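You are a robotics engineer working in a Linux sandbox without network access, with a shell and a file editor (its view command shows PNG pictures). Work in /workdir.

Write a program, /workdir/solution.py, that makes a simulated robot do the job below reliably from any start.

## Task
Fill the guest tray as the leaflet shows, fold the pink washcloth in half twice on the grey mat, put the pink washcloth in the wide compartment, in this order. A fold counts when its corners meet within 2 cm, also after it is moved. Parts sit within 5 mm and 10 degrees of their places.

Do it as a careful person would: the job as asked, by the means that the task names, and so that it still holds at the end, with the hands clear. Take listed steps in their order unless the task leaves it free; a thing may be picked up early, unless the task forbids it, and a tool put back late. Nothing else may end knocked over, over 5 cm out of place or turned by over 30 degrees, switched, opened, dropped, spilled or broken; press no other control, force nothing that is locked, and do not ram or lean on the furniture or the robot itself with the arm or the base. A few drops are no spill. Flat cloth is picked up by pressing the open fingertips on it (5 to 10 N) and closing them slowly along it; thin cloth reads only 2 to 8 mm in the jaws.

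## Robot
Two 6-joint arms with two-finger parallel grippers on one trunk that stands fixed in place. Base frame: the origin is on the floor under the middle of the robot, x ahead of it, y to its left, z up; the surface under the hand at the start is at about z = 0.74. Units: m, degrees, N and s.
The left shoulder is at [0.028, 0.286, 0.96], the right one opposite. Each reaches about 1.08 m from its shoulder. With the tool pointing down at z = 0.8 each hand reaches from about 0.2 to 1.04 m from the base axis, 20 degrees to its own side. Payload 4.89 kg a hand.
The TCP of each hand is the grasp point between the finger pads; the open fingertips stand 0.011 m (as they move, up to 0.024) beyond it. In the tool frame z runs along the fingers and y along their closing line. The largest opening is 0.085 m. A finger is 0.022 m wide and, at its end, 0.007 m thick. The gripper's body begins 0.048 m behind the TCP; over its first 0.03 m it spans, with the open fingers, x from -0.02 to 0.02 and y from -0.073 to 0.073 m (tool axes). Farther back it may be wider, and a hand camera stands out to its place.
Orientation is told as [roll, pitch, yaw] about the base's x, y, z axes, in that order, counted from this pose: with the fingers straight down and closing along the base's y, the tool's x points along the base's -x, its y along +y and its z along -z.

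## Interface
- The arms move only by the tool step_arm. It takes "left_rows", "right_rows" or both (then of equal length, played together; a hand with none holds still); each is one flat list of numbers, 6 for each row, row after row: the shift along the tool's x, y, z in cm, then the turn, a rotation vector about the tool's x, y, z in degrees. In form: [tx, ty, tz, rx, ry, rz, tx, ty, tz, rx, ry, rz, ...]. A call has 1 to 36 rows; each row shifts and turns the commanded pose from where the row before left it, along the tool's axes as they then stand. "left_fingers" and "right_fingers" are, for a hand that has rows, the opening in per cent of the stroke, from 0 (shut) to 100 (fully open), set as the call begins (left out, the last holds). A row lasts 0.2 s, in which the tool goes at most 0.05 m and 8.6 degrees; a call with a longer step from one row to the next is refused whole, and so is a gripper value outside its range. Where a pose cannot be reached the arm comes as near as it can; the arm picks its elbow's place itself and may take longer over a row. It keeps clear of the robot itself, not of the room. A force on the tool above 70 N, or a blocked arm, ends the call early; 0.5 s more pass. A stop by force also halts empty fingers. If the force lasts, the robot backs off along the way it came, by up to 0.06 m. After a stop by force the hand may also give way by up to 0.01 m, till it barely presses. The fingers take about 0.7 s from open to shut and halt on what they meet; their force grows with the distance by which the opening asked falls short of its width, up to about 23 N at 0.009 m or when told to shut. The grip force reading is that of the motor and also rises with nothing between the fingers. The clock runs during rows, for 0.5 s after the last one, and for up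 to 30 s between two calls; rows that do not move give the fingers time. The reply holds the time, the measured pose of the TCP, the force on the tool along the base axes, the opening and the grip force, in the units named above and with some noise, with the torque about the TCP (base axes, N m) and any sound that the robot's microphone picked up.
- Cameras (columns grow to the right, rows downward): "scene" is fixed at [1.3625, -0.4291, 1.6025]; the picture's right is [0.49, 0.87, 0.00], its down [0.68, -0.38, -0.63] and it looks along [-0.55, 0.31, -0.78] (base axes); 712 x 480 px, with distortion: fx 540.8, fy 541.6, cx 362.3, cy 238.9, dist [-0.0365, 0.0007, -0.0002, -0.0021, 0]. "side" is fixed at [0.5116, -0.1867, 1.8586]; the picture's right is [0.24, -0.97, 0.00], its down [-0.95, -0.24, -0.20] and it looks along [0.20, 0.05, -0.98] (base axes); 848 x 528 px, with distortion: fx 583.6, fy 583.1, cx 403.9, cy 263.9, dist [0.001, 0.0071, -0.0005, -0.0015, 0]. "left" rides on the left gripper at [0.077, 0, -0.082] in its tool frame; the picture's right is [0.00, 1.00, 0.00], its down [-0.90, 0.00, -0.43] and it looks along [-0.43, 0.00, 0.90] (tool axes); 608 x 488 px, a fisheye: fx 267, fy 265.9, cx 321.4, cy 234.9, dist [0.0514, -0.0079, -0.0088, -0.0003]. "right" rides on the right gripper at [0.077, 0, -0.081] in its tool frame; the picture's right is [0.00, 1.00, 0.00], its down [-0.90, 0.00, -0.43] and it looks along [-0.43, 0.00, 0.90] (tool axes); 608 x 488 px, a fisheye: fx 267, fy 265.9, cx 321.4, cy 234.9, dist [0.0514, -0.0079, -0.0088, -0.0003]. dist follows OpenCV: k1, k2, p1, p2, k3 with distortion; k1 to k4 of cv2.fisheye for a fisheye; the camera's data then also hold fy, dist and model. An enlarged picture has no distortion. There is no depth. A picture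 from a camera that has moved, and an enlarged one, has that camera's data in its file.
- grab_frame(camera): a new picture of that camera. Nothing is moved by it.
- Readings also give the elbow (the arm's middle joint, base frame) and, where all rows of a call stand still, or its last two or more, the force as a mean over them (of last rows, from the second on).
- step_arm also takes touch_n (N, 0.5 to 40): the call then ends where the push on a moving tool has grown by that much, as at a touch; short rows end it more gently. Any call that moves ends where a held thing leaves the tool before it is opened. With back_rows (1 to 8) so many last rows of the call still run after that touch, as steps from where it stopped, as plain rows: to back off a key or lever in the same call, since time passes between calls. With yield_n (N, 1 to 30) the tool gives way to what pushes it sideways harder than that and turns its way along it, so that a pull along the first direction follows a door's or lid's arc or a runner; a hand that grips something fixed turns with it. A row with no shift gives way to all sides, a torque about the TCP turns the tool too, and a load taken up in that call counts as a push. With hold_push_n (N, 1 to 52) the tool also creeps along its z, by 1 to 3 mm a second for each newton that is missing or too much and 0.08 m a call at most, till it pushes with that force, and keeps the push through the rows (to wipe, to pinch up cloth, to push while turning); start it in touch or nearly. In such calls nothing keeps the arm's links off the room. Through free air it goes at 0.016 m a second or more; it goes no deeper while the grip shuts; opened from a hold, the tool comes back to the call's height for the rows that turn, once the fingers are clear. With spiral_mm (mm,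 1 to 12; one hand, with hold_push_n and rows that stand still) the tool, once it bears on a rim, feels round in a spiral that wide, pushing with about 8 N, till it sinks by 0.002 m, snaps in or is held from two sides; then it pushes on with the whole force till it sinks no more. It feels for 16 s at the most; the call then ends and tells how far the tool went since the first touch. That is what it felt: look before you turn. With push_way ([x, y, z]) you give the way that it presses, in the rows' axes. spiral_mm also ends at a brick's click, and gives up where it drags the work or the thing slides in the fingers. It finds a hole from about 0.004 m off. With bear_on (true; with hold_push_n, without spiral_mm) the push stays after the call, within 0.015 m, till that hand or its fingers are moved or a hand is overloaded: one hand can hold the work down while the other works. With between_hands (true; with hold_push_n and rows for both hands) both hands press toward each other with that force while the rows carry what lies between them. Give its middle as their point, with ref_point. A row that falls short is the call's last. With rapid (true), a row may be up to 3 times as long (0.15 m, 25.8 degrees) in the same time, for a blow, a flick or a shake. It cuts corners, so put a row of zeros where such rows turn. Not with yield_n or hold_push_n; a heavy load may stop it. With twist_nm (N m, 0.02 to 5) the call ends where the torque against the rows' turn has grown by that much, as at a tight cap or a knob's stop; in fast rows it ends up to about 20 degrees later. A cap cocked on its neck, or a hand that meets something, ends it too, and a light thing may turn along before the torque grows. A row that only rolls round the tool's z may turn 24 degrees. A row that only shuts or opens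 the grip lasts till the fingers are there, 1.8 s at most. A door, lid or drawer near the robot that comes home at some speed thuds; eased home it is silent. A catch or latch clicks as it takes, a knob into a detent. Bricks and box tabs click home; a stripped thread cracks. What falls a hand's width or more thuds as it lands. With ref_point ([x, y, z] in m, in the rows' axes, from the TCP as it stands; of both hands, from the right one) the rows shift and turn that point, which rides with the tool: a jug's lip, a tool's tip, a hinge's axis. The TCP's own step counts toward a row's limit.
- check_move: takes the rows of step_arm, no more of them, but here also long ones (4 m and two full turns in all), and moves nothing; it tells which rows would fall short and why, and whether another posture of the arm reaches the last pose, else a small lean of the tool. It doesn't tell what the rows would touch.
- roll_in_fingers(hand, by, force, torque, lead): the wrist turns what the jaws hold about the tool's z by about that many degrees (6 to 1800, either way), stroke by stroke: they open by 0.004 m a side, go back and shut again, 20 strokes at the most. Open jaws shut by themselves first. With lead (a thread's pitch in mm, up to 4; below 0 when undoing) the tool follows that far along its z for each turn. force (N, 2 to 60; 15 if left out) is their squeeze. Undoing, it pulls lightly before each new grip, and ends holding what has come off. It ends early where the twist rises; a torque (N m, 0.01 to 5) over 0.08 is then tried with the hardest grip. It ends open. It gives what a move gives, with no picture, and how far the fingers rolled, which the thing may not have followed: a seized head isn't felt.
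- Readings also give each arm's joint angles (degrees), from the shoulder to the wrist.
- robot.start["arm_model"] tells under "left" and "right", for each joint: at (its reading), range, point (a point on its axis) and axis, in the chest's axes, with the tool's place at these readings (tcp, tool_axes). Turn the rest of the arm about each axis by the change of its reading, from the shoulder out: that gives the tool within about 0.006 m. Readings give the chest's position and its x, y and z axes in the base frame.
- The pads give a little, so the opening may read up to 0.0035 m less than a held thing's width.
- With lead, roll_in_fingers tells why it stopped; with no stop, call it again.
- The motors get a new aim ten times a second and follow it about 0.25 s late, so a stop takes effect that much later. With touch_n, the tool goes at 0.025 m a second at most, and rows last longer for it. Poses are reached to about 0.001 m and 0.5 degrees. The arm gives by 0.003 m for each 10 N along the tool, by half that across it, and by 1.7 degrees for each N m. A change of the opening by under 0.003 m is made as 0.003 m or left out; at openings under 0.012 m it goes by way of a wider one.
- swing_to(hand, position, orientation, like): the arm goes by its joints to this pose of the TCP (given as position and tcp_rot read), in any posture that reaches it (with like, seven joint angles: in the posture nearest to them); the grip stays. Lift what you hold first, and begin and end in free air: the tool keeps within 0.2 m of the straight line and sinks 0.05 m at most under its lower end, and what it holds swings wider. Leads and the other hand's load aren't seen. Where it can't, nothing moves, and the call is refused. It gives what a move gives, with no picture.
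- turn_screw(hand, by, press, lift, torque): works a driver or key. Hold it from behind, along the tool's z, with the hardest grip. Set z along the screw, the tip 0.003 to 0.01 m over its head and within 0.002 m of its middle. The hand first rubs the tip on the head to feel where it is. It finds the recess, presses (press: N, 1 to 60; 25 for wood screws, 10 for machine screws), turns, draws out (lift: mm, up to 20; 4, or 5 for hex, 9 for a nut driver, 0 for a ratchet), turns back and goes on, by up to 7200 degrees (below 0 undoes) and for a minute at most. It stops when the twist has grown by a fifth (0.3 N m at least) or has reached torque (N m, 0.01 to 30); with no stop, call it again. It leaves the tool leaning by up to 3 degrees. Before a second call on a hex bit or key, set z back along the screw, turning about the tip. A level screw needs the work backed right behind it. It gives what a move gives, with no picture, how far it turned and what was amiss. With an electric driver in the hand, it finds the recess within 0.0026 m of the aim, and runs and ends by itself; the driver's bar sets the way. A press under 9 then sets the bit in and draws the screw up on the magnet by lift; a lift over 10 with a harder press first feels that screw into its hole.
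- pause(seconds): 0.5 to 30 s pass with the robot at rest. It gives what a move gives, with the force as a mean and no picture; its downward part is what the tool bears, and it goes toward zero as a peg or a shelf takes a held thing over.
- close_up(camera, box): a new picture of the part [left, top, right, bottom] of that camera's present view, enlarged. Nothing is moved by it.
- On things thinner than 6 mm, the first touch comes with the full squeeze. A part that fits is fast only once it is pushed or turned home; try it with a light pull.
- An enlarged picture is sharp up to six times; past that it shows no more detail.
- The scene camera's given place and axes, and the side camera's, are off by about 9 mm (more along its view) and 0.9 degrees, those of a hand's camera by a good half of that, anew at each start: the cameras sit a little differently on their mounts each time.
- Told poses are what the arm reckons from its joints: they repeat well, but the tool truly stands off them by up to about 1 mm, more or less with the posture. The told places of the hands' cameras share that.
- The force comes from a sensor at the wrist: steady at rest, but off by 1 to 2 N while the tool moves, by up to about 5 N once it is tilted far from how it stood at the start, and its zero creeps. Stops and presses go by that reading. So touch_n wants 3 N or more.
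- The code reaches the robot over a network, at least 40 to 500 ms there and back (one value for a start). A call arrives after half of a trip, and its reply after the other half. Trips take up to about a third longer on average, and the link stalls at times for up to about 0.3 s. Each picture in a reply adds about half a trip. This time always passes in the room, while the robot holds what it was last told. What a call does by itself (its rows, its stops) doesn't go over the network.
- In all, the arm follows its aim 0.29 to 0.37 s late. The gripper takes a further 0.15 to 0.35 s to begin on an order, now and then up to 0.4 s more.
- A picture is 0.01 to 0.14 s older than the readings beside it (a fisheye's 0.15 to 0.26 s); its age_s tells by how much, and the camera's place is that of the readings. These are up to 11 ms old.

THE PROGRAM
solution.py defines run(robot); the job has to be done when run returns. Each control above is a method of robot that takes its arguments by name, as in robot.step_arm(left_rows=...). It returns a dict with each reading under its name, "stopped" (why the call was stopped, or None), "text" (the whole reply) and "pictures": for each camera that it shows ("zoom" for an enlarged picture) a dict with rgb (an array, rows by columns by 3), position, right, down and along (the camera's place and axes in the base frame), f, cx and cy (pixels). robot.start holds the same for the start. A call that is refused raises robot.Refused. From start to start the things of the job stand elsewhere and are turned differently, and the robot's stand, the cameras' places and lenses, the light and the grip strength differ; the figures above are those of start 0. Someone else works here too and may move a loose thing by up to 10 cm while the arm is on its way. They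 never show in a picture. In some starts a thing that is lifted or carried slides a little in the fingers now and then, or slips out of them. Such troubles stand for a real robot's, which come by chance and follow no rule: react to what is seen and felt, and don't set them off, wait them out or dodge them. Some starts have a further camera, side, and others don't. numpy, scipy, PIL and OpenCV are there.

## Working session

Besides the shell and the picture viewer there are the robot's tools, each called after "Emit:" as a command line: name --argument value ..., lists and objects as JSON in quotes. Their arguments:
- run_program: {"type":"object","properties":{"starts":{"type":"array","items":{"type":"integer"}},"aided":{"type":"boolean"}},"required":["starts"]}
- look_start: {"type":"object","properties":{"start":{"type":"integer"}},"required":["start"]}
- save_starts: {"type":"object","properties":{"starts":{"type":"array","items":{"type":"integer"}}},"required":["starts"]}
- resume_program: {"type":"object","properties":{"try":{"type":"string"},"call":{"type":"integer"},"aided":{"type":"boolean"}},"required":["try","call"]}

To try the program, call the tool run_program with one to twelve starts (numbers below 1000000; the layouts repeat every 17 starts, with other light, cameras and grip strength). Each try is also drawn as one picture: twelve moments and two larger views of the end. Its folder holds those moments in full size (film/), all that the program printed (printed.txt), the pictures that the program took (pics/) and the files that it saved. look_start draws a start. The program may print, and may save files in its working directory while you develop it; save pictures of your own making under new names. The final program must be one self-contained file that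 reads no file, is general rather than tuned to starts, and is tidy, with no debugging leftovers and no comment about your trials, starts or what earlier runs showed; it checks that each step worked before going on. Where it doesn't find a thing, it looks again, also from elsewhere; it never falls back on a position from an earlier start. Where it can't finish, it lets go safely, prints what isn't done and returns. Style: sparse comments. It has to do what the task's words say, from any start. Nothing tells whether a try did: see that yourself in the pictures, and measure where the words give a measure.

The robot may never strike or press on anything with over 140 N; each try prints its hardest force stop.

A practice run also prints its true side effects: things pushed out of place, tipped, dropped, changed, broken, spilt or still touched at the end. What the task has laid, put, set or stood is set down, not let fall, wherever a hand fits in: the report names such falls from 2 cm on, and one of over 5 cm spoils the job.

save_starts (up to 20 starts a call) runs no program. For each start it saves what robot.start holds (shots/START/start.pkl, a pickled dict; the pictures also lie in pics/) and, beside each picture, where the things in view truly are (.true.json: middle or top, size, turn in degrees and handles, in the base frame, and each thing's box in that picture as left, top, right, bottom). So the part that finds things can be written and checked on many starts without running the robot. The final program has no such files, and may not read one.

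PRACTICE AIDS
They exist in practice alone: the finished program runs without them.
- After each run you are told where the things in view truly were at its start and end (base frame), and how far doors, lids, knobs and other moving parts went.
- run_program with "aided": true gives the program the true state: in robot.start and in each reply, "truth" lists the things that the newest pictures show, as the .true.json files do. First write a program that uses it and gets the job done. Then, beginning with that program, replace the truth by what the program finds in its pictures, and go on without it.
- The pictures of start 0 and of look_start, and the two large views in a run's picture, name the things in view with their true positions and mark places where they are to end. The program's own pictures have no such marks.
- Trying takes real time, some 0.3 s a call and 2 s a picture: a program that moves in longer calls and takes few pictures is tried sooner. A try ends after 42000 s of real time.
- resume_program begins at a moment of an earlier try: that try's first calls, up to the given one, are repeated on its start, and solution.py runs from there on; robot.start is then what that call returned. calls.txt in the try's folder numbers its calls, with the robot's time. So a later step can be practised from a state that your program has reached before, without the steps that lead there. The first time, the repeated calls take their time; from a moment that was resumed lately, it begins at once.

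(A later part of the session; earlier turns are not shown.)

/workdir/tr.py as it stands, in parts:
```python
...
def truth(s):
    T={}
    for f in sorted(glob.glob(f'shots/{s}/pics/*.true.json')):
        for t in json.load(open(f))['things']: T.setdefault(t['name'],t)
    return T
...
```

View /workdir/v/s.png

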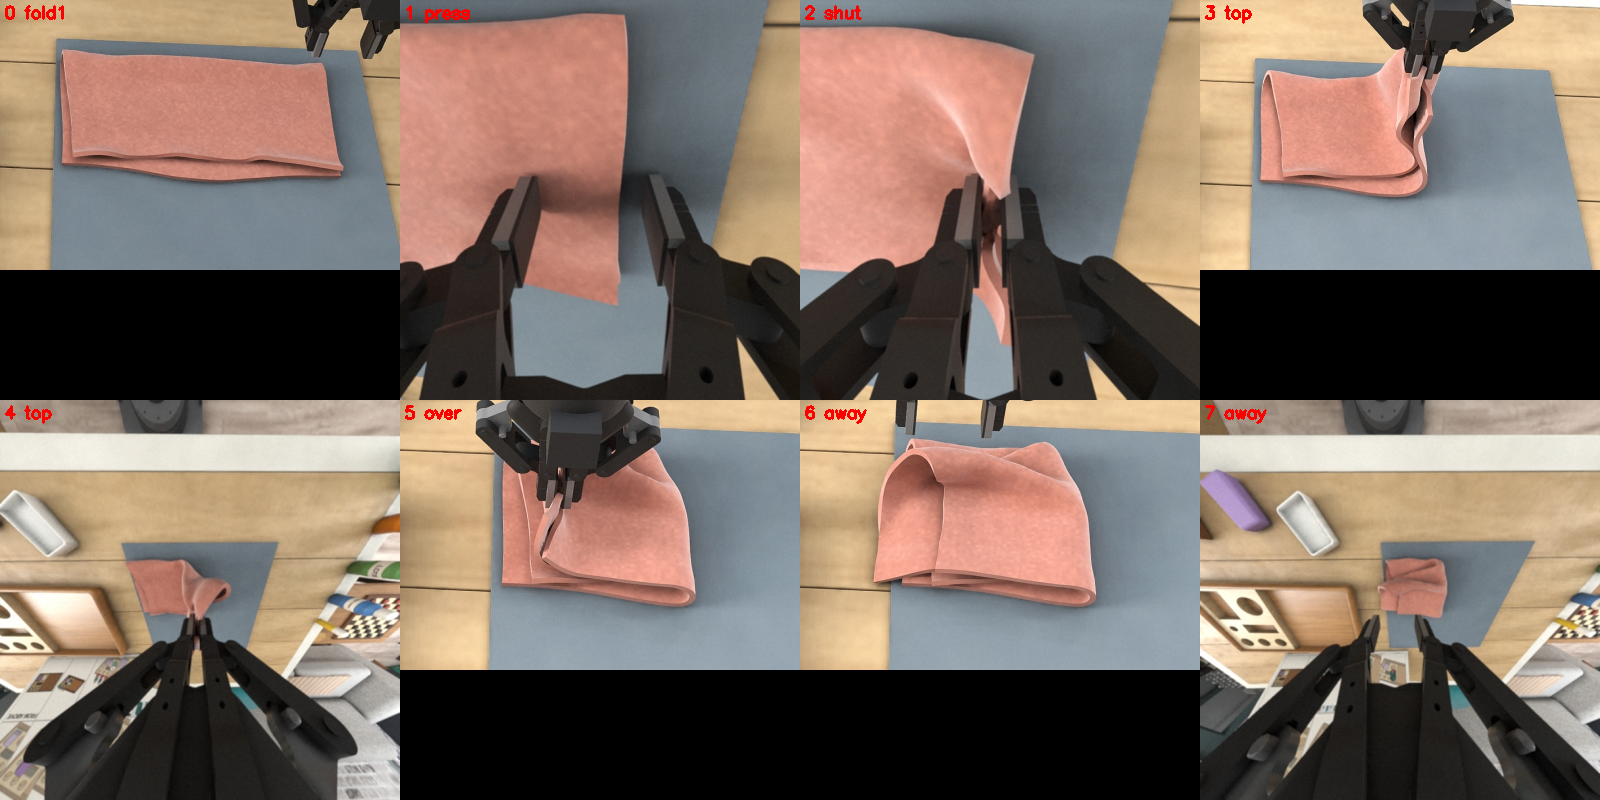

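```bash
cd /workdir && ls && ls src runs && cat src/a_base.py
```

```text
c1.py
c2.py
c3.py
cal7.npy
cal7b.npy
cal7c.npy
cam0.py
clib.py
dbg.py
dev.py
e1.py
e2.py
e3.py
e4.py
last.sh
lib0.py
m1.py
m2.py
m3.py
m4.py
mk.sh
mont.py
pics
runs
sheet.py
shots
solution.py
src
start0
tr.py
v
runs:
002_start7
003_start7
004_start7
005_start11
005_start15
006_start8
007_start8
008_start8
009_start8

src:
a_base.py
b_things.py
c_vision.py
e_rig.py
"""Fill the guest tray as its leaflet shows, fold the washcloth twice and lay it in the tray."""
import cv2
import numpy as np
from scipy.spatial import ConvexHull
from scipy.spatial.transform import Rotation

UP = np.array([0.0, 0.0, 1.0])
TABLE_Z = 0.74


class Trouble(Exception):
    """A step that could not be done."""


# ---------------------------------------------------------------- geometry

def vec(*parts):
    return np.hstack(parts).astype(float)


def unit(v):
    return v / np.maximum(np.linalg.norm(v, axis=-1, keepdims=True), 1e-12)


def turn(degrees):
    return Rotation.from_rotvec(np.radians(degrees)).as_matrix()


def turn_of(matrix):
    return np.degrees(Rotation.from_matrix(matrix).as_rotvec())


def wrap(degrees, period=360.0):
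    return (degrees + period / 2) % period - period / 2


def frame(position=(0, 0, 0), axes=None, yaw=0.0):
    pose = np.eye(4)
    pose[:3, :3] = turn(UP * yaw) if axes is None else axes
    pose[:3, 3] = position
    return pose


def place_of(pose):
    return pose[:3, 3].copy()


def yaw_of(pose):
    return np.degrees(np.arctan2(pose[1, 0], pose[0, 0]))


def lean_of(pose):
    return np.degrees(np.arccos(np.clip(pose[2, 2], -1, 1)))


def shifted(pose, by):
    return frame(pose[:3, 3] + by, pose[:3, :3])


def nudged(pose, step):
    """The pose after a shift (m) and a turn (degrees) in its own axes."""
    return pose @ frame(step[:3], turn(step[3:]))


def carry(pose, points):
    return np.asarray(points) @ pose[:3, :3].T + pose[:3, 3]


def inverse(pose):
    return frame(-pose[:3, :3].T @ pose[:3, 3], pose[:3, :3].T)


def ring(radius, z, x=0.0, y=0.0, count=40):
    a = np.arange(count) * 2 * np.pi / count
    return np.column_stack([x + radius * np.cos(a), y + radius * np.sin(a), np.full(count, z)])


def oblong(length, width, z, corner=0.0, x=0.0, y=0.0):
    a = np.radians(np.add.outer([0, 90, 180, 270], np.linspace(0, 90, 5) if corner else [45]))
    side = np.array([[1, 1], [-1, 1], [-1, -1], [1, -1]])[:, None]
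    xy = side * [length / 2 - corner, width / 2 - corner] + corner * np.dstack([np.cos(a), np.sin(a)])
    xy = xy.reshape(-1, 2) + [x, y]
    return np.column_stack([xy, np.full(len(xy), z)])


def lathe(*profile):
    return np.vstack([ring(radius, z) for radius, z in profile])


def block(length, width, foot, top, corner=0.0, edge=0.0):
    layers = []
    for a in np.radians([0, 30, 60, 90]) if edge else [0.0]:
        inset, rise = edge * (1 - np.cos(a)), edge * (1 - np.sin(a))
        for z in (foot + rise, top - rise):
            layers.append(oblong(length - 2 * inset, width - 2 * inset, z, corner and max(corner - inset, 1e-4)))
    return np.vstack(layers)


def box(xs, ys, zs):
    return np.array([[x, y, z] for x in xs for y in ys for z in zs], float)


def resample(loop, spacing):
    """Evenly spaced points on a closed line, with its direction there."""
    step = np.roll(loop, -1, axis=0) - loop
    ends = np.cumsum(np.linalg.norm(step, axis=1))
    at = np.arange(spacing / 2, ends[-1], spacing)
    k = np.searchsorted(ends, at)
    way = unit(step)[k]
    return loop[k] + step[k] - way * (ends[k] - at)[:, None], way


class Solid:
    """The convex hull of some points."""

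    def __init__(self, points):
        hull = ConvexHull(points)
        self.points = points[hull.vertices]
        self.planes = np.unique(hull.equations.round(6), axis=0)

    def hides(self, points, eye, grow):
        """Which of the points have the solid between them and the eye."""
        depth = points @ self.planes[:, :3].T + self.planes[:, 3] - grow
        rate = (eye - points) @ self.planes[:, :3].T
        at = -depth / np.where(np.abs(rate) < 1e-12, 1e-12, rate)
        enter = np.where(rate < 0, at, 0).max(axis=1)
        leave = np.where(rate >= 0, at, 1).min(axis=1)
        return np.maximum(enter, 0) < np.minimum(leave, 1)


class Shape:
    """Convex parts, whose outlines show in a picture, and lines that show where they are not hidden."""

    def __init__(self, parts=(), lines=()):
        self.parts = [Solid(p) for p in parts]
        self.lines = list(lines)

    def hides(self, pose, points, eye, grow):
        back = inverse(pose)
        points, eye = carry(back, points), carry(back, eye)
        hidden = np.zeros(len(points), bool)
        for part in self.parts:
            hidden |= part.hides(points, eye, grow)
        return hidden

    def edges(self, pose, view, spacing):
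        """Points on the edges that the view can show and their directions, in the shape's axes."""
        loops = list(self.lines)
        for part in self.parts:
            pixels = view.project(carry(pose, part.points)).astype(np.float32)
            loops.append(part.points[cv2.convexHull(pixels, returnPoints=False)[:, 0]])
        points, ways = (np.vstack(a) for a in zip(*(resample(loop, spacing) for loop in loops)))
        keep = ~self.hides(pose, carry(pose, points), view.eye, -0.0003)
        return points[keep], ways[keep]
```

```bash
cd /workdir && cat src/b_things.py src/c_vision.py src/e_rig.py
```

```text
# ---------------------------------------------------------------- the things

class Body:
    """A thing's shape, and its bulk as prisms (length, width, corner, foot, top, x, y) to keep clear of."""

    def __init__(self, name, shape, bulk):
        self.name, self.shape, self.bulk = name, shape, [tuple(b) + (0, 0)[len(b) - 5:] for b in bulk]
        self.height = max(b[4] for b in bulk)
        self.skin = np.vstack([
            resample(oblong(length, width, z, corner, x, y), 0.008)[0]
            for length, width, corner, foot, top, x, y in self.bulk for z in np.linspace(foot, top, 3)])

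    def gap(self, pose, points):
        local = carry(inverse(pose), points)
        least = np.inf
        for length, width, corner, foot, top, x, y in self.bulk:
            q = np.abs(local[:, :2] - [x, y]) - [length / 2 - corner, width / 2 - corner]
            side = np.hypot(*np.maximum(q, 0).T) + np.minimum(q.max(axis=1), 0) - corner
            end = np.maximum(foot - local[:, 2], local[:, 2] - top)
            gaps = np.hypot(np.maximum(side, 0), np.maximum(end, 0)) + np.minimum(np.maximum(side, end), 0)
            least = min(least, gaps.min())
        return least


class Part(Body):
    """A thing that goes into the tray.

    seat: its place in the tray's axes; entry: how far above that it first meets its hole.
    holds: (height of the fingertips, width there), best first; across: the yaw of its closing line if not round.
    """

    def __init__(self, name, shape, bulk, seat, entry, holds, across=None):
        super().__init__(name, shape, bulk)
        self.seat, self.entry, self.holds, self.across = frame(seat), entry, holds, across
        self.middle = UP * self.height / 2


def column(width, foot, top):
    return width, width, width / 2, foot, top


FLOOR, INSERT_TOP, RIM = 0.006, 0.022, 0.028
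WELL = INSERT_TOP - FLOOR


def bottle(name, along):
    shape = Shape([lathe((0.0137, 0), (0.0147, 0.001), (0.0147, 0.0237)),
                   lathe((0.015, 0.0237), (0.015, 0.056), (0.0138, 0.059), (0.0082, 0.0678)),
                   lathe((0.0093, 0.0678), (0.0093, 0.081), (0.0083, 0.082))],
                  [ring(0.015, 0.031), ring(0.015, 0.0462)])
    return Part(name, shape, [column(0.030, 0, 0.061), column(0.019, 0.061, 0.082)], (along, 0.070, FLOOR), WELL,
                [(0.036, 0.030), (0.044, 0.030), (0.068, 0.0186)])


BRUSH = Part("nail brush", Shape([block(0.080, 0.028, 0, 0.014, 0.002, 0.002), block(0.0735, 0.022, 0.014, 0.028)]),
             [(0.080, 0.028, 0.002, 0, 0.028)], (0.079, 0.018, FLOOR), WELL, [(0.0172, 0.025)], across=90)
DISH = Part("soap dish", Shape([np.vstack([block(0.053, 0.075, 0, 0.003, 0.005, 0.001),
                                           block(0.054, 0.076, 0.020, 0.022, 0.005, 0.0007)])],
                               [oblong(0.0484, 0.0704, 0.022, 0.002)]),
            [(0.054, 0.076, 0.005, 0, 0.022)], (0.138, -0.052, FLOOR), WELL, [(0.0135, 0.054)], across=0)
SOAP = Part("guest soap", Shape([block(0.042, 0.064, 0, 0.022, 0.0055, 0.0055)]),
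            [(0.042, 0.064, 0.005, 0, 0.022)], (0.138, -0.052, FLOOR + 0.010), 0.012, [(0.010, 0.042)], across=0)
BALM = Part("lip balm", Shape([lathe((0.0083, 0), (0.0083, 0.0378)),
                               lathe((0.0085, 0.0378), (0.0085, 0.055), (0.0075, 0.056))]),
            [column(0.017, 0, 0.056)], (0.151, 0.018, FLOOR), WELL, [(0.032, 0.017), (0.042, 0.017)])
CUP = Part("rinsing cup", Shape([lathe((0.0234, 0), (0.0244, 0.001), (0.0274, 0.0744), (0.0268, 0.075))],
                                [ring(0.0246, 0.075)]),
           [column(0.055, 0, 0.075)], (0.063, -0.052, FLOOR), WELL, [(0.048, 0.054), (0.058, 0.054)])
LID = Part("cup lid", Shape([lathe((0.021, 0), (0.021, 0.0064)),
                             lathe((0.0276, 0.0064), (0.028, 0.0068), (0.028, 0.0106), (0.0276, 0.011)),
                             lathe((0.008, 0.011), (0.008, 0.026), (0.007, 0.027))]),
           [column(0.056, 0, 0.011), column(0.016, 0.011, 0.027)], (0.063, -0.052, FLOOR + 0.069), 0.006,
           [(0.013, 0.016)])
SHAMPOO = bottle("shampoo bottle", 0.053)
CONDITIONER = bottle("conditioner bottle", 0.101)
LOTION = bottle("lotion bottle", 0.149)
LEAFLET_ORDER = [BRUSH, DISH, SOAP, BALM, CUP, LID, LOTION, CONDITIONER, SHAMPOO]

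HOLES = [ring(0.016, INSERT_TOP, *p.seat[:2, 3]) for p in (SHAMPOO, CONDITIONER, LOTION)] + [
    ring(0.0095, INSERT_TOP, *BALM.seat[:2, 3]), ring(0.026, INSERT_TOP, *CUP.seat[:2, 3]),
    oblong(0.082, 0.030, INSERT_TOP, 0, *BRUSH.seat[:2, 3]), oblong(0.056, 0.078, INSERT_TOP, 0, *DISH.seat[:2, 3])]
INSERT_MIDDLE = vec(0.101, 0, INSERT_TOP)
COMPARTMENT_MIDDLE = vec(-0.076, 0, FLOOR)
TRAY = Body("guest tray", Shape(lines=HOLES), [
    (0.370, 0.214, 0, 0, FLOOR), (0.152, 0.2, 0, 0, INSERT_TOP, 0.101, 0),
    (0.370, 0.008, 0, 0, RIM, 0, 0.103), (0.370, 0.008, 0, 0, RIM, 0, -0.103),
    (0.008, 0.214, 0, 0, RIM, 0.181, 0), (0.008, 0.214, 0, 0, RIM, -0.181, 0)])
MAT_SIDE, MAT_TOP = 0.308, 0.003
MAT = Body("grey mat", Shape([block(MAT_SIDE, MAT_SIDE, 0, MAT_TOP)]), [(MAT_SIDE, MAT_SIDE, 0, 0, MAT_TOP)])


# ---------------------------------------------------------------- the robot's build

STROKE = 0.085
DOWN = np.diag([-1.0, 1.0, -1.0])
SIDE = {"left": 1, "right": -1}


def shoulder(hand):
    return vec(0.06, 0.42 * SIDE[hand], 0.96)


def tool_axes(yaw=0.0, tilt=0.0):
    """Fingers down, turned by yaw, then tilted about their closing line away from the camera's side."""
    return turn(UP * yaw) @ turn([0, -tilt, 0]) @ DOWN


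def posture(hand, pose):
    """Distance from shoulder to wrist and the last joint's angle, for a pose of the tool."""
    wrist = place_of(pose) - 0.2421 * pose[:3, 2] - shoulder(hand)
    heading = np.arctan2(wrist[1], wrist[0]) + SIDE[hand] * np.arcsin(min(0.134 / np.hypot(*wrist[:2]), 1))
    across = vec(-np.sin(heading), np.cos(heading), 0)
    link = unit(np.cross(pose[:3, 2], across))
    forearm = wrist - 0.1 * link
    span = np.linalg.norm(forearm - across * (across @ forearm))
    return span, np.degrees(np.arctan2(link @ -pose[:3, 1], link @ -pose[:3, 0]))


def reachable(hand, pose, spare=0.0):
    span, roll = posture(hand, pose)
    return 0.3 < span < 0.810 - spare and abs(roll) < 168


def tip_length(opening):
    """How far the fingertips stand beyond the TCP."""
    return np.sqrt(0.0575 ** 2 - (opening / 2 - 0.0057) ** 2) - 0.033


def finger_boxes(opening):
    inner, tip = opening / 2, tip_length(opening)
    one = [((-0.011, 0.011), (inner, inner + 0.0075), (tip - 0.038, tip)),
           ((-0.008, 0.008), (inner, inner + 0.014), (tip - 0.038, tip - 0.008)),
           ((-0.0195, 0.0195), (inner, inner + 0.016), (tip - 0.056, tip - 0.038)),
           ((-0.014, 0.014), (inner, inner + 0.032), (tip - 0.060, tip - 0.042)),
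           ((-0.020, 0.020), (0, max(inner + 0.032, 0.068)), (-0.095, tip - 0.060))]
    return one + [(xs, (-ys[1], -ys[0]), zs) for xs, ys, zs in one]


WRIST_BOXES = [((-0.054, 0.04), (-0.04, 0.04), (-0.16, -0.076)), ((0.04, 0.103), (-0.016, 0.016), (-0.115, -0.075))]


def hand_skin(opening):
    """Points on the gripper, its wrist and its camera, in the tool's axes."""
    return np.vstack([box(*(np.linspace(a, b, 2 + int((b - a) / 0.016)) for a, b in spans))
                      for spans in finger_boxes(opening) + WRIST_BOXES])


# ---------------------------------------------------------------- pictures

class View:
    """A picture with its camera. mount is that camera's offset from its told pose, shared by its views."""

    def __init__(self, picture, mount, cover=()):
        self.picture, self.mount, self.cover = picture, mount, list(cover)
        self.told = frame(picture["position"], np.column_stack([picture[k] for k in ("right", "down", "along")]))
        self.height, self.width = picture["rgb"].shape[:2]
        self.tones = cv2.GaussianBlur(np.log(picture["rgb"].astype(np.float32) + 20), (0, 0), 0.8)

    @property
    def pose(self):
        return nudged(self.told, self.mount)

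    @property
    def eye(self):
        return place_of(self.pose)

    def project(self, points, pose=None):
        pose = self.pose if pose is None else pose
        local = (points - pose[:3, 3]) @ pose[:3, :3]
        x, y, z = local[..., 0], local[..., 1], local[..., 2]
        p = self.picture
        if p.get("model") == "fisheye":
            off = np.hypot(x, y) + 1e-12
            angle = np.minimum(np.arctan2(off, z), 1.45)
            scale = angle * np.polyval(vec(p["dist"][3::-1], 1), angle ** 2) / off
            x, y = x * scale, y * scale
        else:
            x, y = x / np.maximum(z, 1e-3), y / np.maximum(z, 1e-3)
            if "dist" in p:
                k1, k2, p1, p2, k3 = p["dist"]
                r = np.minimum(x * x + y * y, 1.5)
                scale = 1 + r * (k1 + r * (k2 + r * k3))
                x, y = (x * scale + 2 * p1 * x * y + p2 * (r + 2 * x * x),
                        y * scale + 2 * p2 * x * y + p1 * (r + 2 * y * y))
        return np.stack([p["cx"] + p["f"] * x, p["cy"] + p.get("fy", p["f"]) * y], axis=-1)

    def holds(self, pixels, border=3):
        u, v = pixels[..., 0], pixels[..., 1]
        inside = (u > border) & (v > border) & (u < self.width - 1 - border) & (v < self.height - 1 - border)
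        if self.picture.get("model") == "fisheye":
            inside &= np.hypot(u - self.picture["cx"], v - self.picture["cy"]) < 1.08 * self.picture["f"]
        return inside

    def shows(self, points, others=()):
        seen = self.holds(self.project(points))
        for shape, pose in self.cover + list(others):
            seen[seen] = ~shape.hides(pose, points[seen], self.eye, 0.0015)
        return seen

    def pixel_size(self, point):
        return np.linalg.norm(point - self.eye) / self.picture["f"]


def sample(image, pixels):
    pixels = pixels.astype(np.float32)
    return cv2.remap(image, pixels[..., 0], pixels[..., 1], cv2.INTER_LINEAR, borderMode=cv2.BORDER_REPLICATE)


def nearest_edges(view, pixels, normals, reach):
    """Offset along each normal to the best edge within reach (pixels), and whether there is one."""
    at = np.arange(-np.ceil(reach) - 2, np.ceil(reach) + 2.1, 0.5)
    tones = sample(view.tones, pixels[:, None] + at[:, None] * normals[:, None])
    slope = np.linalg.norm(tones[:, 2:] - tones[:, :-2], axis=2)
    before, middle, after = slope[:, :-2], slope[:, 1:-1], slope[:, 2:]
    at = at[2:-2]
    floor = np.percentile(slope, 25, axis=1)[:, None]
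    peak = (middle >= before) & (middle > after) & (middle > 0.02) & (middle > 1.5 * floor)
    worth = peak * np.sqrt(middle) * np.exp(-0.5 * (at / (0.6 * reach)) ** 2)
    rows, k = np.arange(len(pixels)), worth.argmax(axis=1)
    a, b, c = before[rows, k], middle[rows, k], after[rows, k]
    return at[k] + 0.25 * (a - c) / np.minimum(a - 2 * b + c, -1e-9), peak[rows, k]


def match_edges(shape, pose, view, others, reach):
    size = view.pixel_size(place_of(pose))
    points, ways = shape.edges(pose, view, max(4 * size, 0.0012))
    keep = view.shows(carry(pose, points), others)
    points, ways = points[keep], ways[keep]
    if not len(points):
        return points, np.zeros((0, 2)), np.zeros((0, 2)), 0
    pixels = view.project(carry(pose, points))
    normals = unit(view.project(carry(pose, points + 1e-4 * ways)) - pixels)[:, ::-1] * [1, -1]
    offset, found = nearest_edges(view, pixels, normals, max(reach / size, 1.5))
    return points[found], (pixels + offset[:, None] * normals)[found], normals[found], len(points)


def fit(shape, pose, views, slack, reaches=(0.003, 0.002, 0.001, 0.0006), others=(), mount_slack=None):
    """Move the shape till its edges lie on those of the views; gives its pose and the share of edges met.

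    slack says how far each axis of the pose may be off. With mount_slack the camera's mount is fitted too.
    """
    mount = views[0].mount
    slack = vec(slack, np.zeros(6) if mount_slack is None else mount_slack)
    free = np.flatnonzero(slack)
    state = vec(np.zeros(6), mount)

    def misses(state):
        moved = nudged(pose, state[:6])
        return np.concatenate([
            ((view.project(carry(moved, points), None if mount_slack is None else nudged(view.told, state[6:]))
              - pixels) * normals).sum(axis=1) for view, (points, pixels, normals, _) in zip(views, matches)])

    for reach in reaches:
        matches = [match_edges(shape, nudged(pose, state[:6]), view, others, reach) for view in views]
        miss = misses(state)
        if len(miss) < 12:
            return pose, 0.0
        slopes = np.column_stack([(misses(state + 1e-3 * slack * (np.arange(12) == k)) - miss) * 1e3 for k in free])
        step = np.zeros(len(free))
        for _ in range(8):
            left = miss + slopes @ step
            spread = max(0.4, 1.2 * np.median(np.abs(left)))
            weight = 0.5 / (1 + (left / spread) ** 2) ** 1.5
            step = -np.linalg.solve(slopes.T @ (slopes * weight[:, None]) + np.eye(len(free)),
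                                    slopes.T @ (miss * weight) + state[free] / slack[free])
        state[free] += step * slack[free]
        if mount_slack is not None:
            mount[:] = state[6:]
    limit = max(0.8, 0.00035 / views[0].pixel_size(place_of(pose)))
    return nudged(pose, state[:6]), np.sum(np.abs(misses(state)) < limit) / sum(m[3] for m in matches)


# ---------------------------------------------------------------- moving and looking

LENS = vec(0.077, 0, -0.082)
LENS_AXES = np.array([[0, 1, 0], [-0.902, 0, -0.431], [-0.431, 0, 0.902]]).T


def lean_and_yaw(pose):
    axis = np.cross(-UP, pose[:3, 2])
    lean = unit(axis) * np.degrees(np.arctan2(np.linalg.norm(axis), -pose[2, 2]))
    return lean, yaw_of(turn(-lean) @ pose[:3, :3] @ DOWN)


def line(hand, start, end, step=0.045):
    """Poses from start to end, easing in and out, turning the way the last joint allows."""
    (lean0, yaw0), (lean1, yaw1) = lean_and_yaw(start), lean_and_yaw(end)
    roll = posture(hand, end)[1] - posture(hand, start)[1]
    swing = roll + wrap(yaw1 - yaw0 - roll)
    shift = place_of(end) - place_of(start)
    rows = max(np.linalg.norm(shift) / step, (abs(swing) + np.linalg.norm(lean1 - lean0)) / 8)
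    count = int(np.ceil(rows)) + 2 if rows > 0.25 else 1
    pace = np.minimum(np.minimum(np.arange(1, count + 1), np.arange(count, 0, -1)), 3)
    return [frame(place_of(start) + s * shift, turn(lean0 + s * (lean1 - lean0)) @ tool_axes(yaw0 + s * swing))
            for s in np.cumsum(pace) / pace.sum()]


def viewpoint(target, distance, yaw=0.0, tilt=0.0):
    """The tool's pose from which its camera has the target in sight, clear of the fingers."""
    axes = tool_axes(yaw, tilt)
    return frame(target - axes @ (LENS + distance * unit(vec(-0.3, 0, 1))), axes)


class Rig:
    def __init__(self, robot):
        self.robot, self.now = robot, robot.start
        self.mounts = {hand: np.zeros(6) for hand in SIDE}

    def pose(self, hand):
        angles = Rotation.from_euler("xyz", self.now[hand + "_tcp_rot"], degrees=True)
        return frame(self.now[hand + "_position"], angles.as_matrix() @ DOWN)

    def opening(self, hand):
        return self.now[hand + "_opening"]

    def play(self, paths, openings=None, **options):
        """Run the hands through their poses together; gives the reason if that was cut short."""
        count = max(len(path) for path in paths.values())
        for first in range(0, count, 36):
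            call = dict(options)
            for hand, path in paths.items():
                last, rows = path[first - 1 if first <= len(path) else -1] if first else self.pose(hand), []
                for k in range(first, min(first + 36, count)):
                    pose = path[min(k, len(path) - 1)]
                    step = inverse(last) @ pose
                    rows += vec(100 * place_of(step), turn_of(step[:3, :3])).round(4).tolist()
                    last = pose
                call[hand + "_rows"] = rows
                if openings and hand in openings:
                    call[hand + "_fingers"] = float(np.clip(100 * openings[hand] / STROKE, 0, 100))
            self.now = self.robot.step_arm(**call)
            if self.now["stopped"]:
                return self.now["stopped"]
        return None

    def move(self, routes, step=0.045, openings=None, **options):
        """Go through each hand's waypoints and come to rest."""
        paths = {}
        for hand, route in routes.items():
            path = [self.pose(hand)]
            for pose in route:
                path += line(hand, path[-1], pose, step)
            paths[hand] = path[1:] + path[-1:]
        return self.play(paths, openings, **options)

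    def grip(self, openings):
        return self.play({hand: [self.pose(hand)] for hand in openings}, openings)

    def look(self, hand, around=None):
        """A picture from the hand's camera; enlarged to hold the given points, if there are any."""
        tool = self.pose(hand)
        cover = [(Shape([box(*spans) for spans in finger_boxes(self.opening(hand))]), tool)]
        if around is None:
            return View(self.robot.grab_frame(camera=hand)["pictures"][hand], self.mounts[hand], cover)
        wide = View(self.robot.start["pictures"][hand], self.mounts[hand])
        pixels = wide.project(around, nudged(tool @ frame(LENS, LENS_AXES), self.mounts[hand]))
        middle, half = (pixels.max(axis=0) + pixels.min(axis=0)) / 2, np.maximum(np.ptp(pixels, axis=0) / 2 + 8, 50)
        corners = np.clip([middle - half, middle + half], 0, [wide.width - 1, wide.height - 1])
        reply = self.robot.close_up(camera=hand, box=[int(c) for c in corners.ravel()])
        return View(reply["pictures"]["zoom"], self.mounts[hand], cover)
```

```bash
cd /workdir && cat dbg.py clib.py c3.py mk.sh last.sh dev.py tr.py sheet.py e3.py
```

```text
# ---- development harness
import pickle, time
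class Spy:
    def __init__(s,robot):
        s.r=robot; s.start=robot.start; s.Refused=robot.Refused; s.log=[]; s.st=robot.start; s.truth={}; s.tag=''; s.n=0; s.t0=time.time(); s.note(robot.start)
    def note(s,r):
        for t in r.get('truth') or []: s.truth[t['name'].replace('travel ','')]=t
    def __getattr__(s,name):
        def f(**kw):
            r=getattr(s.r,name)(**kw); s.note(r); s.n+=1
            if 't' in r: s.st=r
            if r.get('stopped'): print('   [%d] stopped:'%s.n,r['stopped'])
            for p in (r.get('pictures') or {}).values():
                s.log.append(dict(cam=kw.get('camera'),tag=s.tag,n=s.n,pic=p,st={k:v for k,v in s.st.items() if k not in('pictures','text','truth','arm_model')},truth=r.get('truth')))
            return r
        return f
    def tpose(s,name):
        t=s.truth[name]
        if 'top' in t: return frame(t['top'][:2]+[TABLE_Z],yaw=t['yaw'])
        return frame(t['centre'][:2]+[t['foot_top_z'][0]],yaw=t['yaw'])
    def aim(s,cam,pt,half,tag=''):
        c=s.cams[cam] if hasattr(s,'cams') and 'cams' in s.__dict__ else s.start['pictures'][cam]
        d=np.array(pt)-c['position']; z=d@c['along']; u=c['cx']+c['f']*(d@c['right'])/z; v=c['cy']+c['f']*(d@c['down'])/z
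        w=c['f']*half/z; H,W=c['rgb'].shape[:2]; s.tag=tag
        return s.close_up(camera=cam,box=[int(x) for x in (max(0,u-w*W/H),max(0,v-w),min(W,u+w*W/H),min(H,v+w))])
    def save(s):
        pickle.dump(s.log,open('log.pkl','wb')); print('real %.0f s, calls %d'%(time.time()-s.t0,s.n))

def lean_pose(tip,yaw,lean=(0,0,0),w=0.0):
    A=turn(np.array(lean,float))@tool_axes(yaw)
    return frame(np.array(tip)-A[:,2]*tip_length(w),A)
def cl(spy,tag=''):
    t=spy.truth['pink washcloth']; c=np.array(t['own_corners'])
    print(tag,'t',spy.st['t'],'open',spy.st['left_opening'],spy.st['right_opening'],'F',spy.st['left_wrist_force'],spy.st['right_wrist_force'],'z',spy.st['left_position'][2],spy.st['right_position'][2],'corners',(c*1000).round().astype(int).tolist(),t['top_z'],t['lies_open'])
    return c
CAMS={'scene':dict(position=np.array([1.4024,0.0189,1.5793]))}
def setup(robot):
    spy=Spy(robot); rig=Rig(spy)
    pics={c:robot.grab_frame(camera=c) for c in ('scene','side','left')}
    for r in pics.values(): spy.note(r)
    spy.start=dict(robot.start); spy.start['pictures']={c:r['pictures'][c] for c,r in pics.items()}; spy.start['pictures']['right']=spy.start['pictures']['left']
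    return spy,rig
def tips(rig,h):
    p=rig.pose(h); return carry(p,[0,0,tip_length(rig.opening(h))])
def hl(spy,rig,h,tag='',r=.05):
    spy.tag=tag; return rig.look(h,tips(rig,h)+box((-r,r),(-r,r),(-r/2,r/2)))

def run(robot):
    spy,rig=setup(robot); c=cl(spy); w=.04
    Y={'left':-90,'right':-90}
    T0={'left':vec(c[0,0]+.012,c[0,1]-.02,.746),'right':vec(c[1,0]+.012,c[1,1]+.02,.746)}
    P={h:lean_pose(T0[h],Y[h],(0,-4,0),w) for h in Y}
    rig.move({h:[shifted(p,UP*.05),shifted(p,UP*.008)] for h,p in P.items()},openings={h:w for h in P})
    rig.play({h:[rig.pose(h)]*6 for h in P},hold_push_n=7); cl(spy,'press')
    rig.play({h:[rig.pose(h)]*5 for h in P},{h:0 for h in P},hold_push_n=7); cl(spy,'close')
    def at(x,z,lean=0,slack=.003): return {h:lean_pose((x,T0[h][1]-SIDE[h]*slack,z),Y[h],(0,-lean,0),0) for h in Y}
    def go(L,step=.025): 
        L=[at(*a) for a in L]; rig.move({h:[a[h] for a in L] for h in Y},step=step)
    go([(.755,.80),(.70,.86)]); c=cl(spy,'dragged')
    xf=(c[2,0]+c[3,0])/2
    go([(xf-.135,.865,5),(xf-.034,.765,14)]); cl(spy,'over')
    rig.grip({h:.04 for h in Y}); cl(spy,'open')
    go([(xf-.02,.84,14)]); 
    rig.move({'right':[frame((.7,-.2,.92),tool_axes(0))],'left':[frame((.8,.3,.85),tool_axes(0))]}); c=cl(spy,'away'); spy.aim('scene',(.82,.18,.76),.13,'fold1')
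    print('CALL',spy.n+3)
    w=.045; x=(c[0,0]+c[3,0])/2-.055; y=(c[0,1]+c[3,1])/2; yr=(c[1,1]+c[2,1])/2
    p=lean_pose((x,y-.012,.747),0,(-8,0,0),w)
    rig.move({'left':[shifted(p,UP*.04),shifted(p,UP*.012)]},openings={'left':w})
    rig.play({'left':[rig.pose('left')]*8},hold_push_n=7); cl(spy,'press'); hl(spy,rig,'left','press')
    rig.play({'left':[rig.pose('left')]*5},{'left':0},hold_push_n=7); cl(spy,'close'); hl(spy,rig,'left','shut')
    A=lambda y,z,l=0: lean_pose((x,y,z),0,(-l,0,0),0)
    rig.move({'left':[A(y-.04,.80,4),A(yr+.135,.86)]},step=.025); cl(spy,'top'); spy.aim('scene',(.82,.18,.79),.13,'top'); hl(spy,rig,'left','top',.08)
    rig.move({'left':[A(yr+.034,.778)]},step=.025); cl(spy,'over'); spy.aim('scene',(.82,.12,.77),.1,'over')
    rig.grip({'left':.045}); cl(spy,'open')
    rig.move({'left':[A(yr+.02,.86)]},step=.025); cl(spy,'away'); spy.aim('scene',(.82,.12,.77),.1,'away'); hl(spy,rig,'left','away',.1)
    spy.save()
#!/bin/bash
# mk.sh extra.py... : sources + harness + experiment
cat src/[a-x]_*.py dbg.py "$@" > solution.py; python3 -c "compile(open('solution.py').read(),'s','exec')"
#!/bin/bash
d=$(ls -dt runs/*/ | head -1); echo $d; python3 sheet.py $d "${1:-all}" ${2:-4} ${3:-400}
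import pickle,glob,sys,json,time
def load_src(*names):
    g={}
    for f in sorted(glob.glob('/workdir/src/*.py')):
        if not names or f.split('/')[-1][0] in names: exec(compile(open(f).read(),f,'exec'),g)
    return g
import cv2, numpy as np
from sheet import sheet
def draw(G,view,things,scale=1,im=None):
    if im is None: im=cv2.resize(view.picture['rgb'][:,:,::-1],None,fx=scale,fy=scale,interpolation=cv2.INTER_CUBIC)
    for shape,pose in things:
        P,_=shape.edges(pose,view,max(.0008,3*view.pixel_size(pose[:3,3]))); P=G['carry'](pose,P); ok=view.shows(P)
        for (u,v),o in zip((view.project(P)+.5)*scale-.5,ok):
            if abs(u)<5000 and abs(v)<5000: cv2.circle(im,(int(u*16),int(v*16)),10,(0,0,255) if o else (255,0,0),-1,cv2.LINE_AA,4)
    return im
import json,glob
def truth(s):
    T={}
    for f in sorted(glob.glob(f'shots/{s}/pics/*.true.json')):
        for t in json.load(open(f))['things']: T.setdefault(t['name'],t)
    return T
if __name__=='__main__':
  for s in range(17):
    print('---',s)
    for n,t in truth(s).items():
        print('  ',n,t.get('centre',t.get('top')),t.get('size'),t.get('yaw'),t.get('tilt',''),t.get('corners',''))
import pickle,sys,cv2,numpy as np
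def sheet(ims,out,cols=3,w=530,labels=None):
    g=[]
    h=int(w*max(i.shape[0]/i.shape[1] for i in ims))
    for k,i in enumerate(ims):
        s=min(w/i.shape[1],h/i.shape[0]); j=cv2.resize(i,None,fx=s,fy=s,interpolation=cv2.INTER_AREA if s<1 else cv2.INTER_CUBIC)
        c=np.zeros((h,w,3),np.uint8); j=j[:h,:w]; c[:j.shape[0],:j.shape[1]]=j
        if labels: cv2.putText(c,str(labels[k]),(4,18),0,.55,(0,0,255),2)
        g.append(c)
    while len(g)%cols: g.append(np.zeros_like(g[0]))
    cv2.imwrite(out,np.vstack([np.hstack(g[i:i+cols]) for i in range(0,len(g),cols)]))
if __name__=='__main__':
    L=pickle.load(open(sys.argv[1]+'/log.pkl','rb'))
    idx=eval(sys.argv[2]) if len(sys.argv)>2 and sys.argv[2]!='all' else range(len(L))
    idx=[i for i in idx if i<len(L)]
    sheet([L[i]['pic']['rgb'][:,:,::-1] for i in idx],'v/s.png',int(sys.argv[3]) if len(sys.argv)>3 else 3,int(sys.argv[4]) if len(sys.argv)>4 else 530,[f"{i} {L[i]['tag']}" for i in idx])

def run(robot):
    spy=Spy(robot); rig=Rig(spy)
    def high(y): return frame((.78,y,1.05),tool_axes())
    for yr,yl in ((-.38,.12),(-.12,.38)):
        rig.move({'right':[high(yr)],'left':[high(yl)]}); spy.tag='survey'; rig.look('right'); rig.look('left')
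        print(place_of(rig.pose('right'))-place_of(high(yr)),place_of(rig.pose('left'))-place_of(high(yl)))
    tray=spy.tpose('guest tray'); mat=spy.tpose('grey mat')
    park={'left':frame((.5,.5,1.0),tool_axes()),'right':frame((.5,-.5,1.0),tool_axes())}
    for hand,other,target,dist in (('right','left',carry(tray,INSERT_MIDDLE),.25),('left','right',place_of(mat),.30)):
        heading=np.degrees(np.arctan2(*(target-shoulder(hand))[1::-1]))
        for yaw,tilt in ((-65,-5),(0,25),(65,-5)):
            for back in np.arange(0,.2,.01):
                p=shifted(viewpoint(target,dist,heading+yaw,tilt),-back*turn(UP*heading)[:,0])
                if reachable(hand,p,.02): break
            rig.move({hand:[p],other:[park[other]]}); spy.tag='cal'
            print(hand,back,place_of(p).round(3),(place_of(rig.pose(hand))-place_of(p)).round(4),turn_of(rig.pose(hand)[:3,:3].T@p[:3,:3]).round(2))
            rig.look(hand)
            if hand=='right': rig.look(hand,carry(tray,oblong(.16,.2,INSERT_TOP,0,.101,0)))
    print(spy.st['t']); spy.save()
```

View /workdir/start0/pics/000_scene.png

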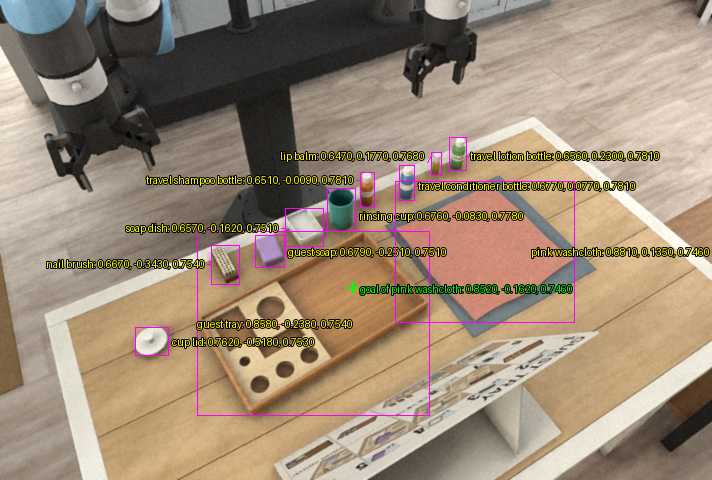

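```bash
cd /workdir && python3 -c "
from tr import *
import json
for n,t in truth(8).items(): print(json.dumps(t))
"; nproc; free -g; ls runs/009_start8; cat runs/009_start8/calls.txt | tail -35
```

```text
{"name": "guest tray", "centre": [0.918, -0.223, 0.754], "size": [0.37, 0.214, 0.028], "yaw": -92.0, "tilt": 0, "foot_top_z": [0.74, 0.768], "box": [64, 274, 216, 366]}
{"name": "travel shampoo bottle", "centre": [0.621, 0.12, 0.781], "size": [0.03, 0.03, 0.082], "yaw": 113.0, "tilt": 0, "foot_top_z": [0.74, 0.822], "box": [241, 175, 271, 209]}
{"name": "travel conditioner bottle", "centre": [0.627, 0.25, 0.781], "size": [0.03, 0.03, 0.082], "yaw": -33.0, "tilt": 0, "foot_top_z": [0.74, 0.822], "box": [337, 178, 364, 213]}
{"name": "travel lotion bottle", "centre": [0.68, 0.143, 0.781], "size": [0.03, 0.03, 0.082], "yaw": 32.0, "tilt": 0, "foot_top_z": [0.74, 0.822], "box": [262, 213, 288, 250]}
{"name": "nail brush", "centre": [0.683, -0.293, 0.754], "size": [0.08, 0.028, 0.028], "yaw": -7.0, "tilt": 0, "foot_top_z": [0.74, 0.768], "box": [64, 209, 88, 249]}
{"name": "lip balm", "centre": [0.787, 0.379, 0.768], "size": [0.017, 0.017, 0.056], "yaw": 23.0, "tilt": 0, "foot_top_z": [0.74, 0.796], "box": [409, 269, 428, 289]}
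{"name": "rinsing cup", "centre": [0.655, 0.028, 0.778], "size": [0.055, 0.054, 0.075], "yaw": -124.0, "tilt": 0, "foot_top_z": [0.74, 0.815], "box": [172, 193, 222, 243]}
{"name": "soap dish", "centre": [0.71, -0.08, 0.751], "size": [0.054, 0.076, 0.022], "yaw": -65.0, "tilt": 0, "foot_top_z": [0.74, 0.762], "box": [135, 215, 180, 266]}
{"name": "guest soap", "centre": [0.678, -0.185, 0.751], "size": [0.042, 0.064, 0.022], "yaw": -71.0, "tilt": 0, "foot_top_z": [0.74, 0.762], "box": [94, 206, 126, 244]}
{"name": "cup lid", "centre": [0.742, -0.428, 0.753], "size": [0.056, 0.056, 0.027], "yaw": -1.0, "tilt": 0, "foot_top_z": [0.74, 0.767], "box": [46, 242, 61, 264]}
{"name": "pink washcloth", "centre": [0.884, 0.182, 0.746], "corners": [[1.007, 0.316, 0.746], [0.745, 0.312, 0.746], [0.751, 0.053, 0.746], [1.014, 0.056, 0.746]], "top_z": 0.749, "own_corners": [[0.745, 0.312, 0.746], [0.751, 0.053, 0.746], [1.014, 0.056, 0.746], [1.007, 0.316, 0.746]], "lies_open": 1.0, "box": [229, 255, 382, 361]}
{"name": "grey mat", "top": [0.885, 0.195, 0.743], "size": [0.308, 0.308], "yaw": -90.0}
{"name": "wide compartment", "top": [0.92, -0.147, 0.746], "size": [0.198, 0.194], "yaw": -92.0}
2
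               total        used        free      shared  buff/cache   available
Mem:               3           0           3           0           0           3
Swap:              0           0           0
calls.txt
film
film.png
log.pkl
pics
printed.txt
solution.py
26 68.7 s step_arm
27 70.8 s step_arm
28 75.8 s step_arm
29 78.1 s step_arm
30 84.1 s step_arm
31 85.5 s step_arm
32 87.3 s step_arm
33 89.5 s step_arm
34 92.3 s step_arm
35 92.6 s grab_frame
36 93.0 s grab_frame
37 93.5 s grab_frame
38 98.2 s step_arm
39 100.4 s step_arm
40 103.2 s step_arm
41 106.6 s step_arm
42 110.4 s step_arm
43 112.1 s step_arm
44 114.5 s step_arm
45 118.8 s step_arm
46 119.3 s close_up
47 122.0 s step_arm
48 124.5 s step_arm
49 124.9 s close_up
50 127.4 s step_arm
51 127.7 s close_up
52 131.4 s step_arm
53 131.8 s close_up
54 132.2 s close_up
55 135.1 s step_arm
56 135.4 s close_up
57 137.3 s step_arm
58 139.7 s step_arm
59 140.1 s close_up
60 140.6 s close_up
```

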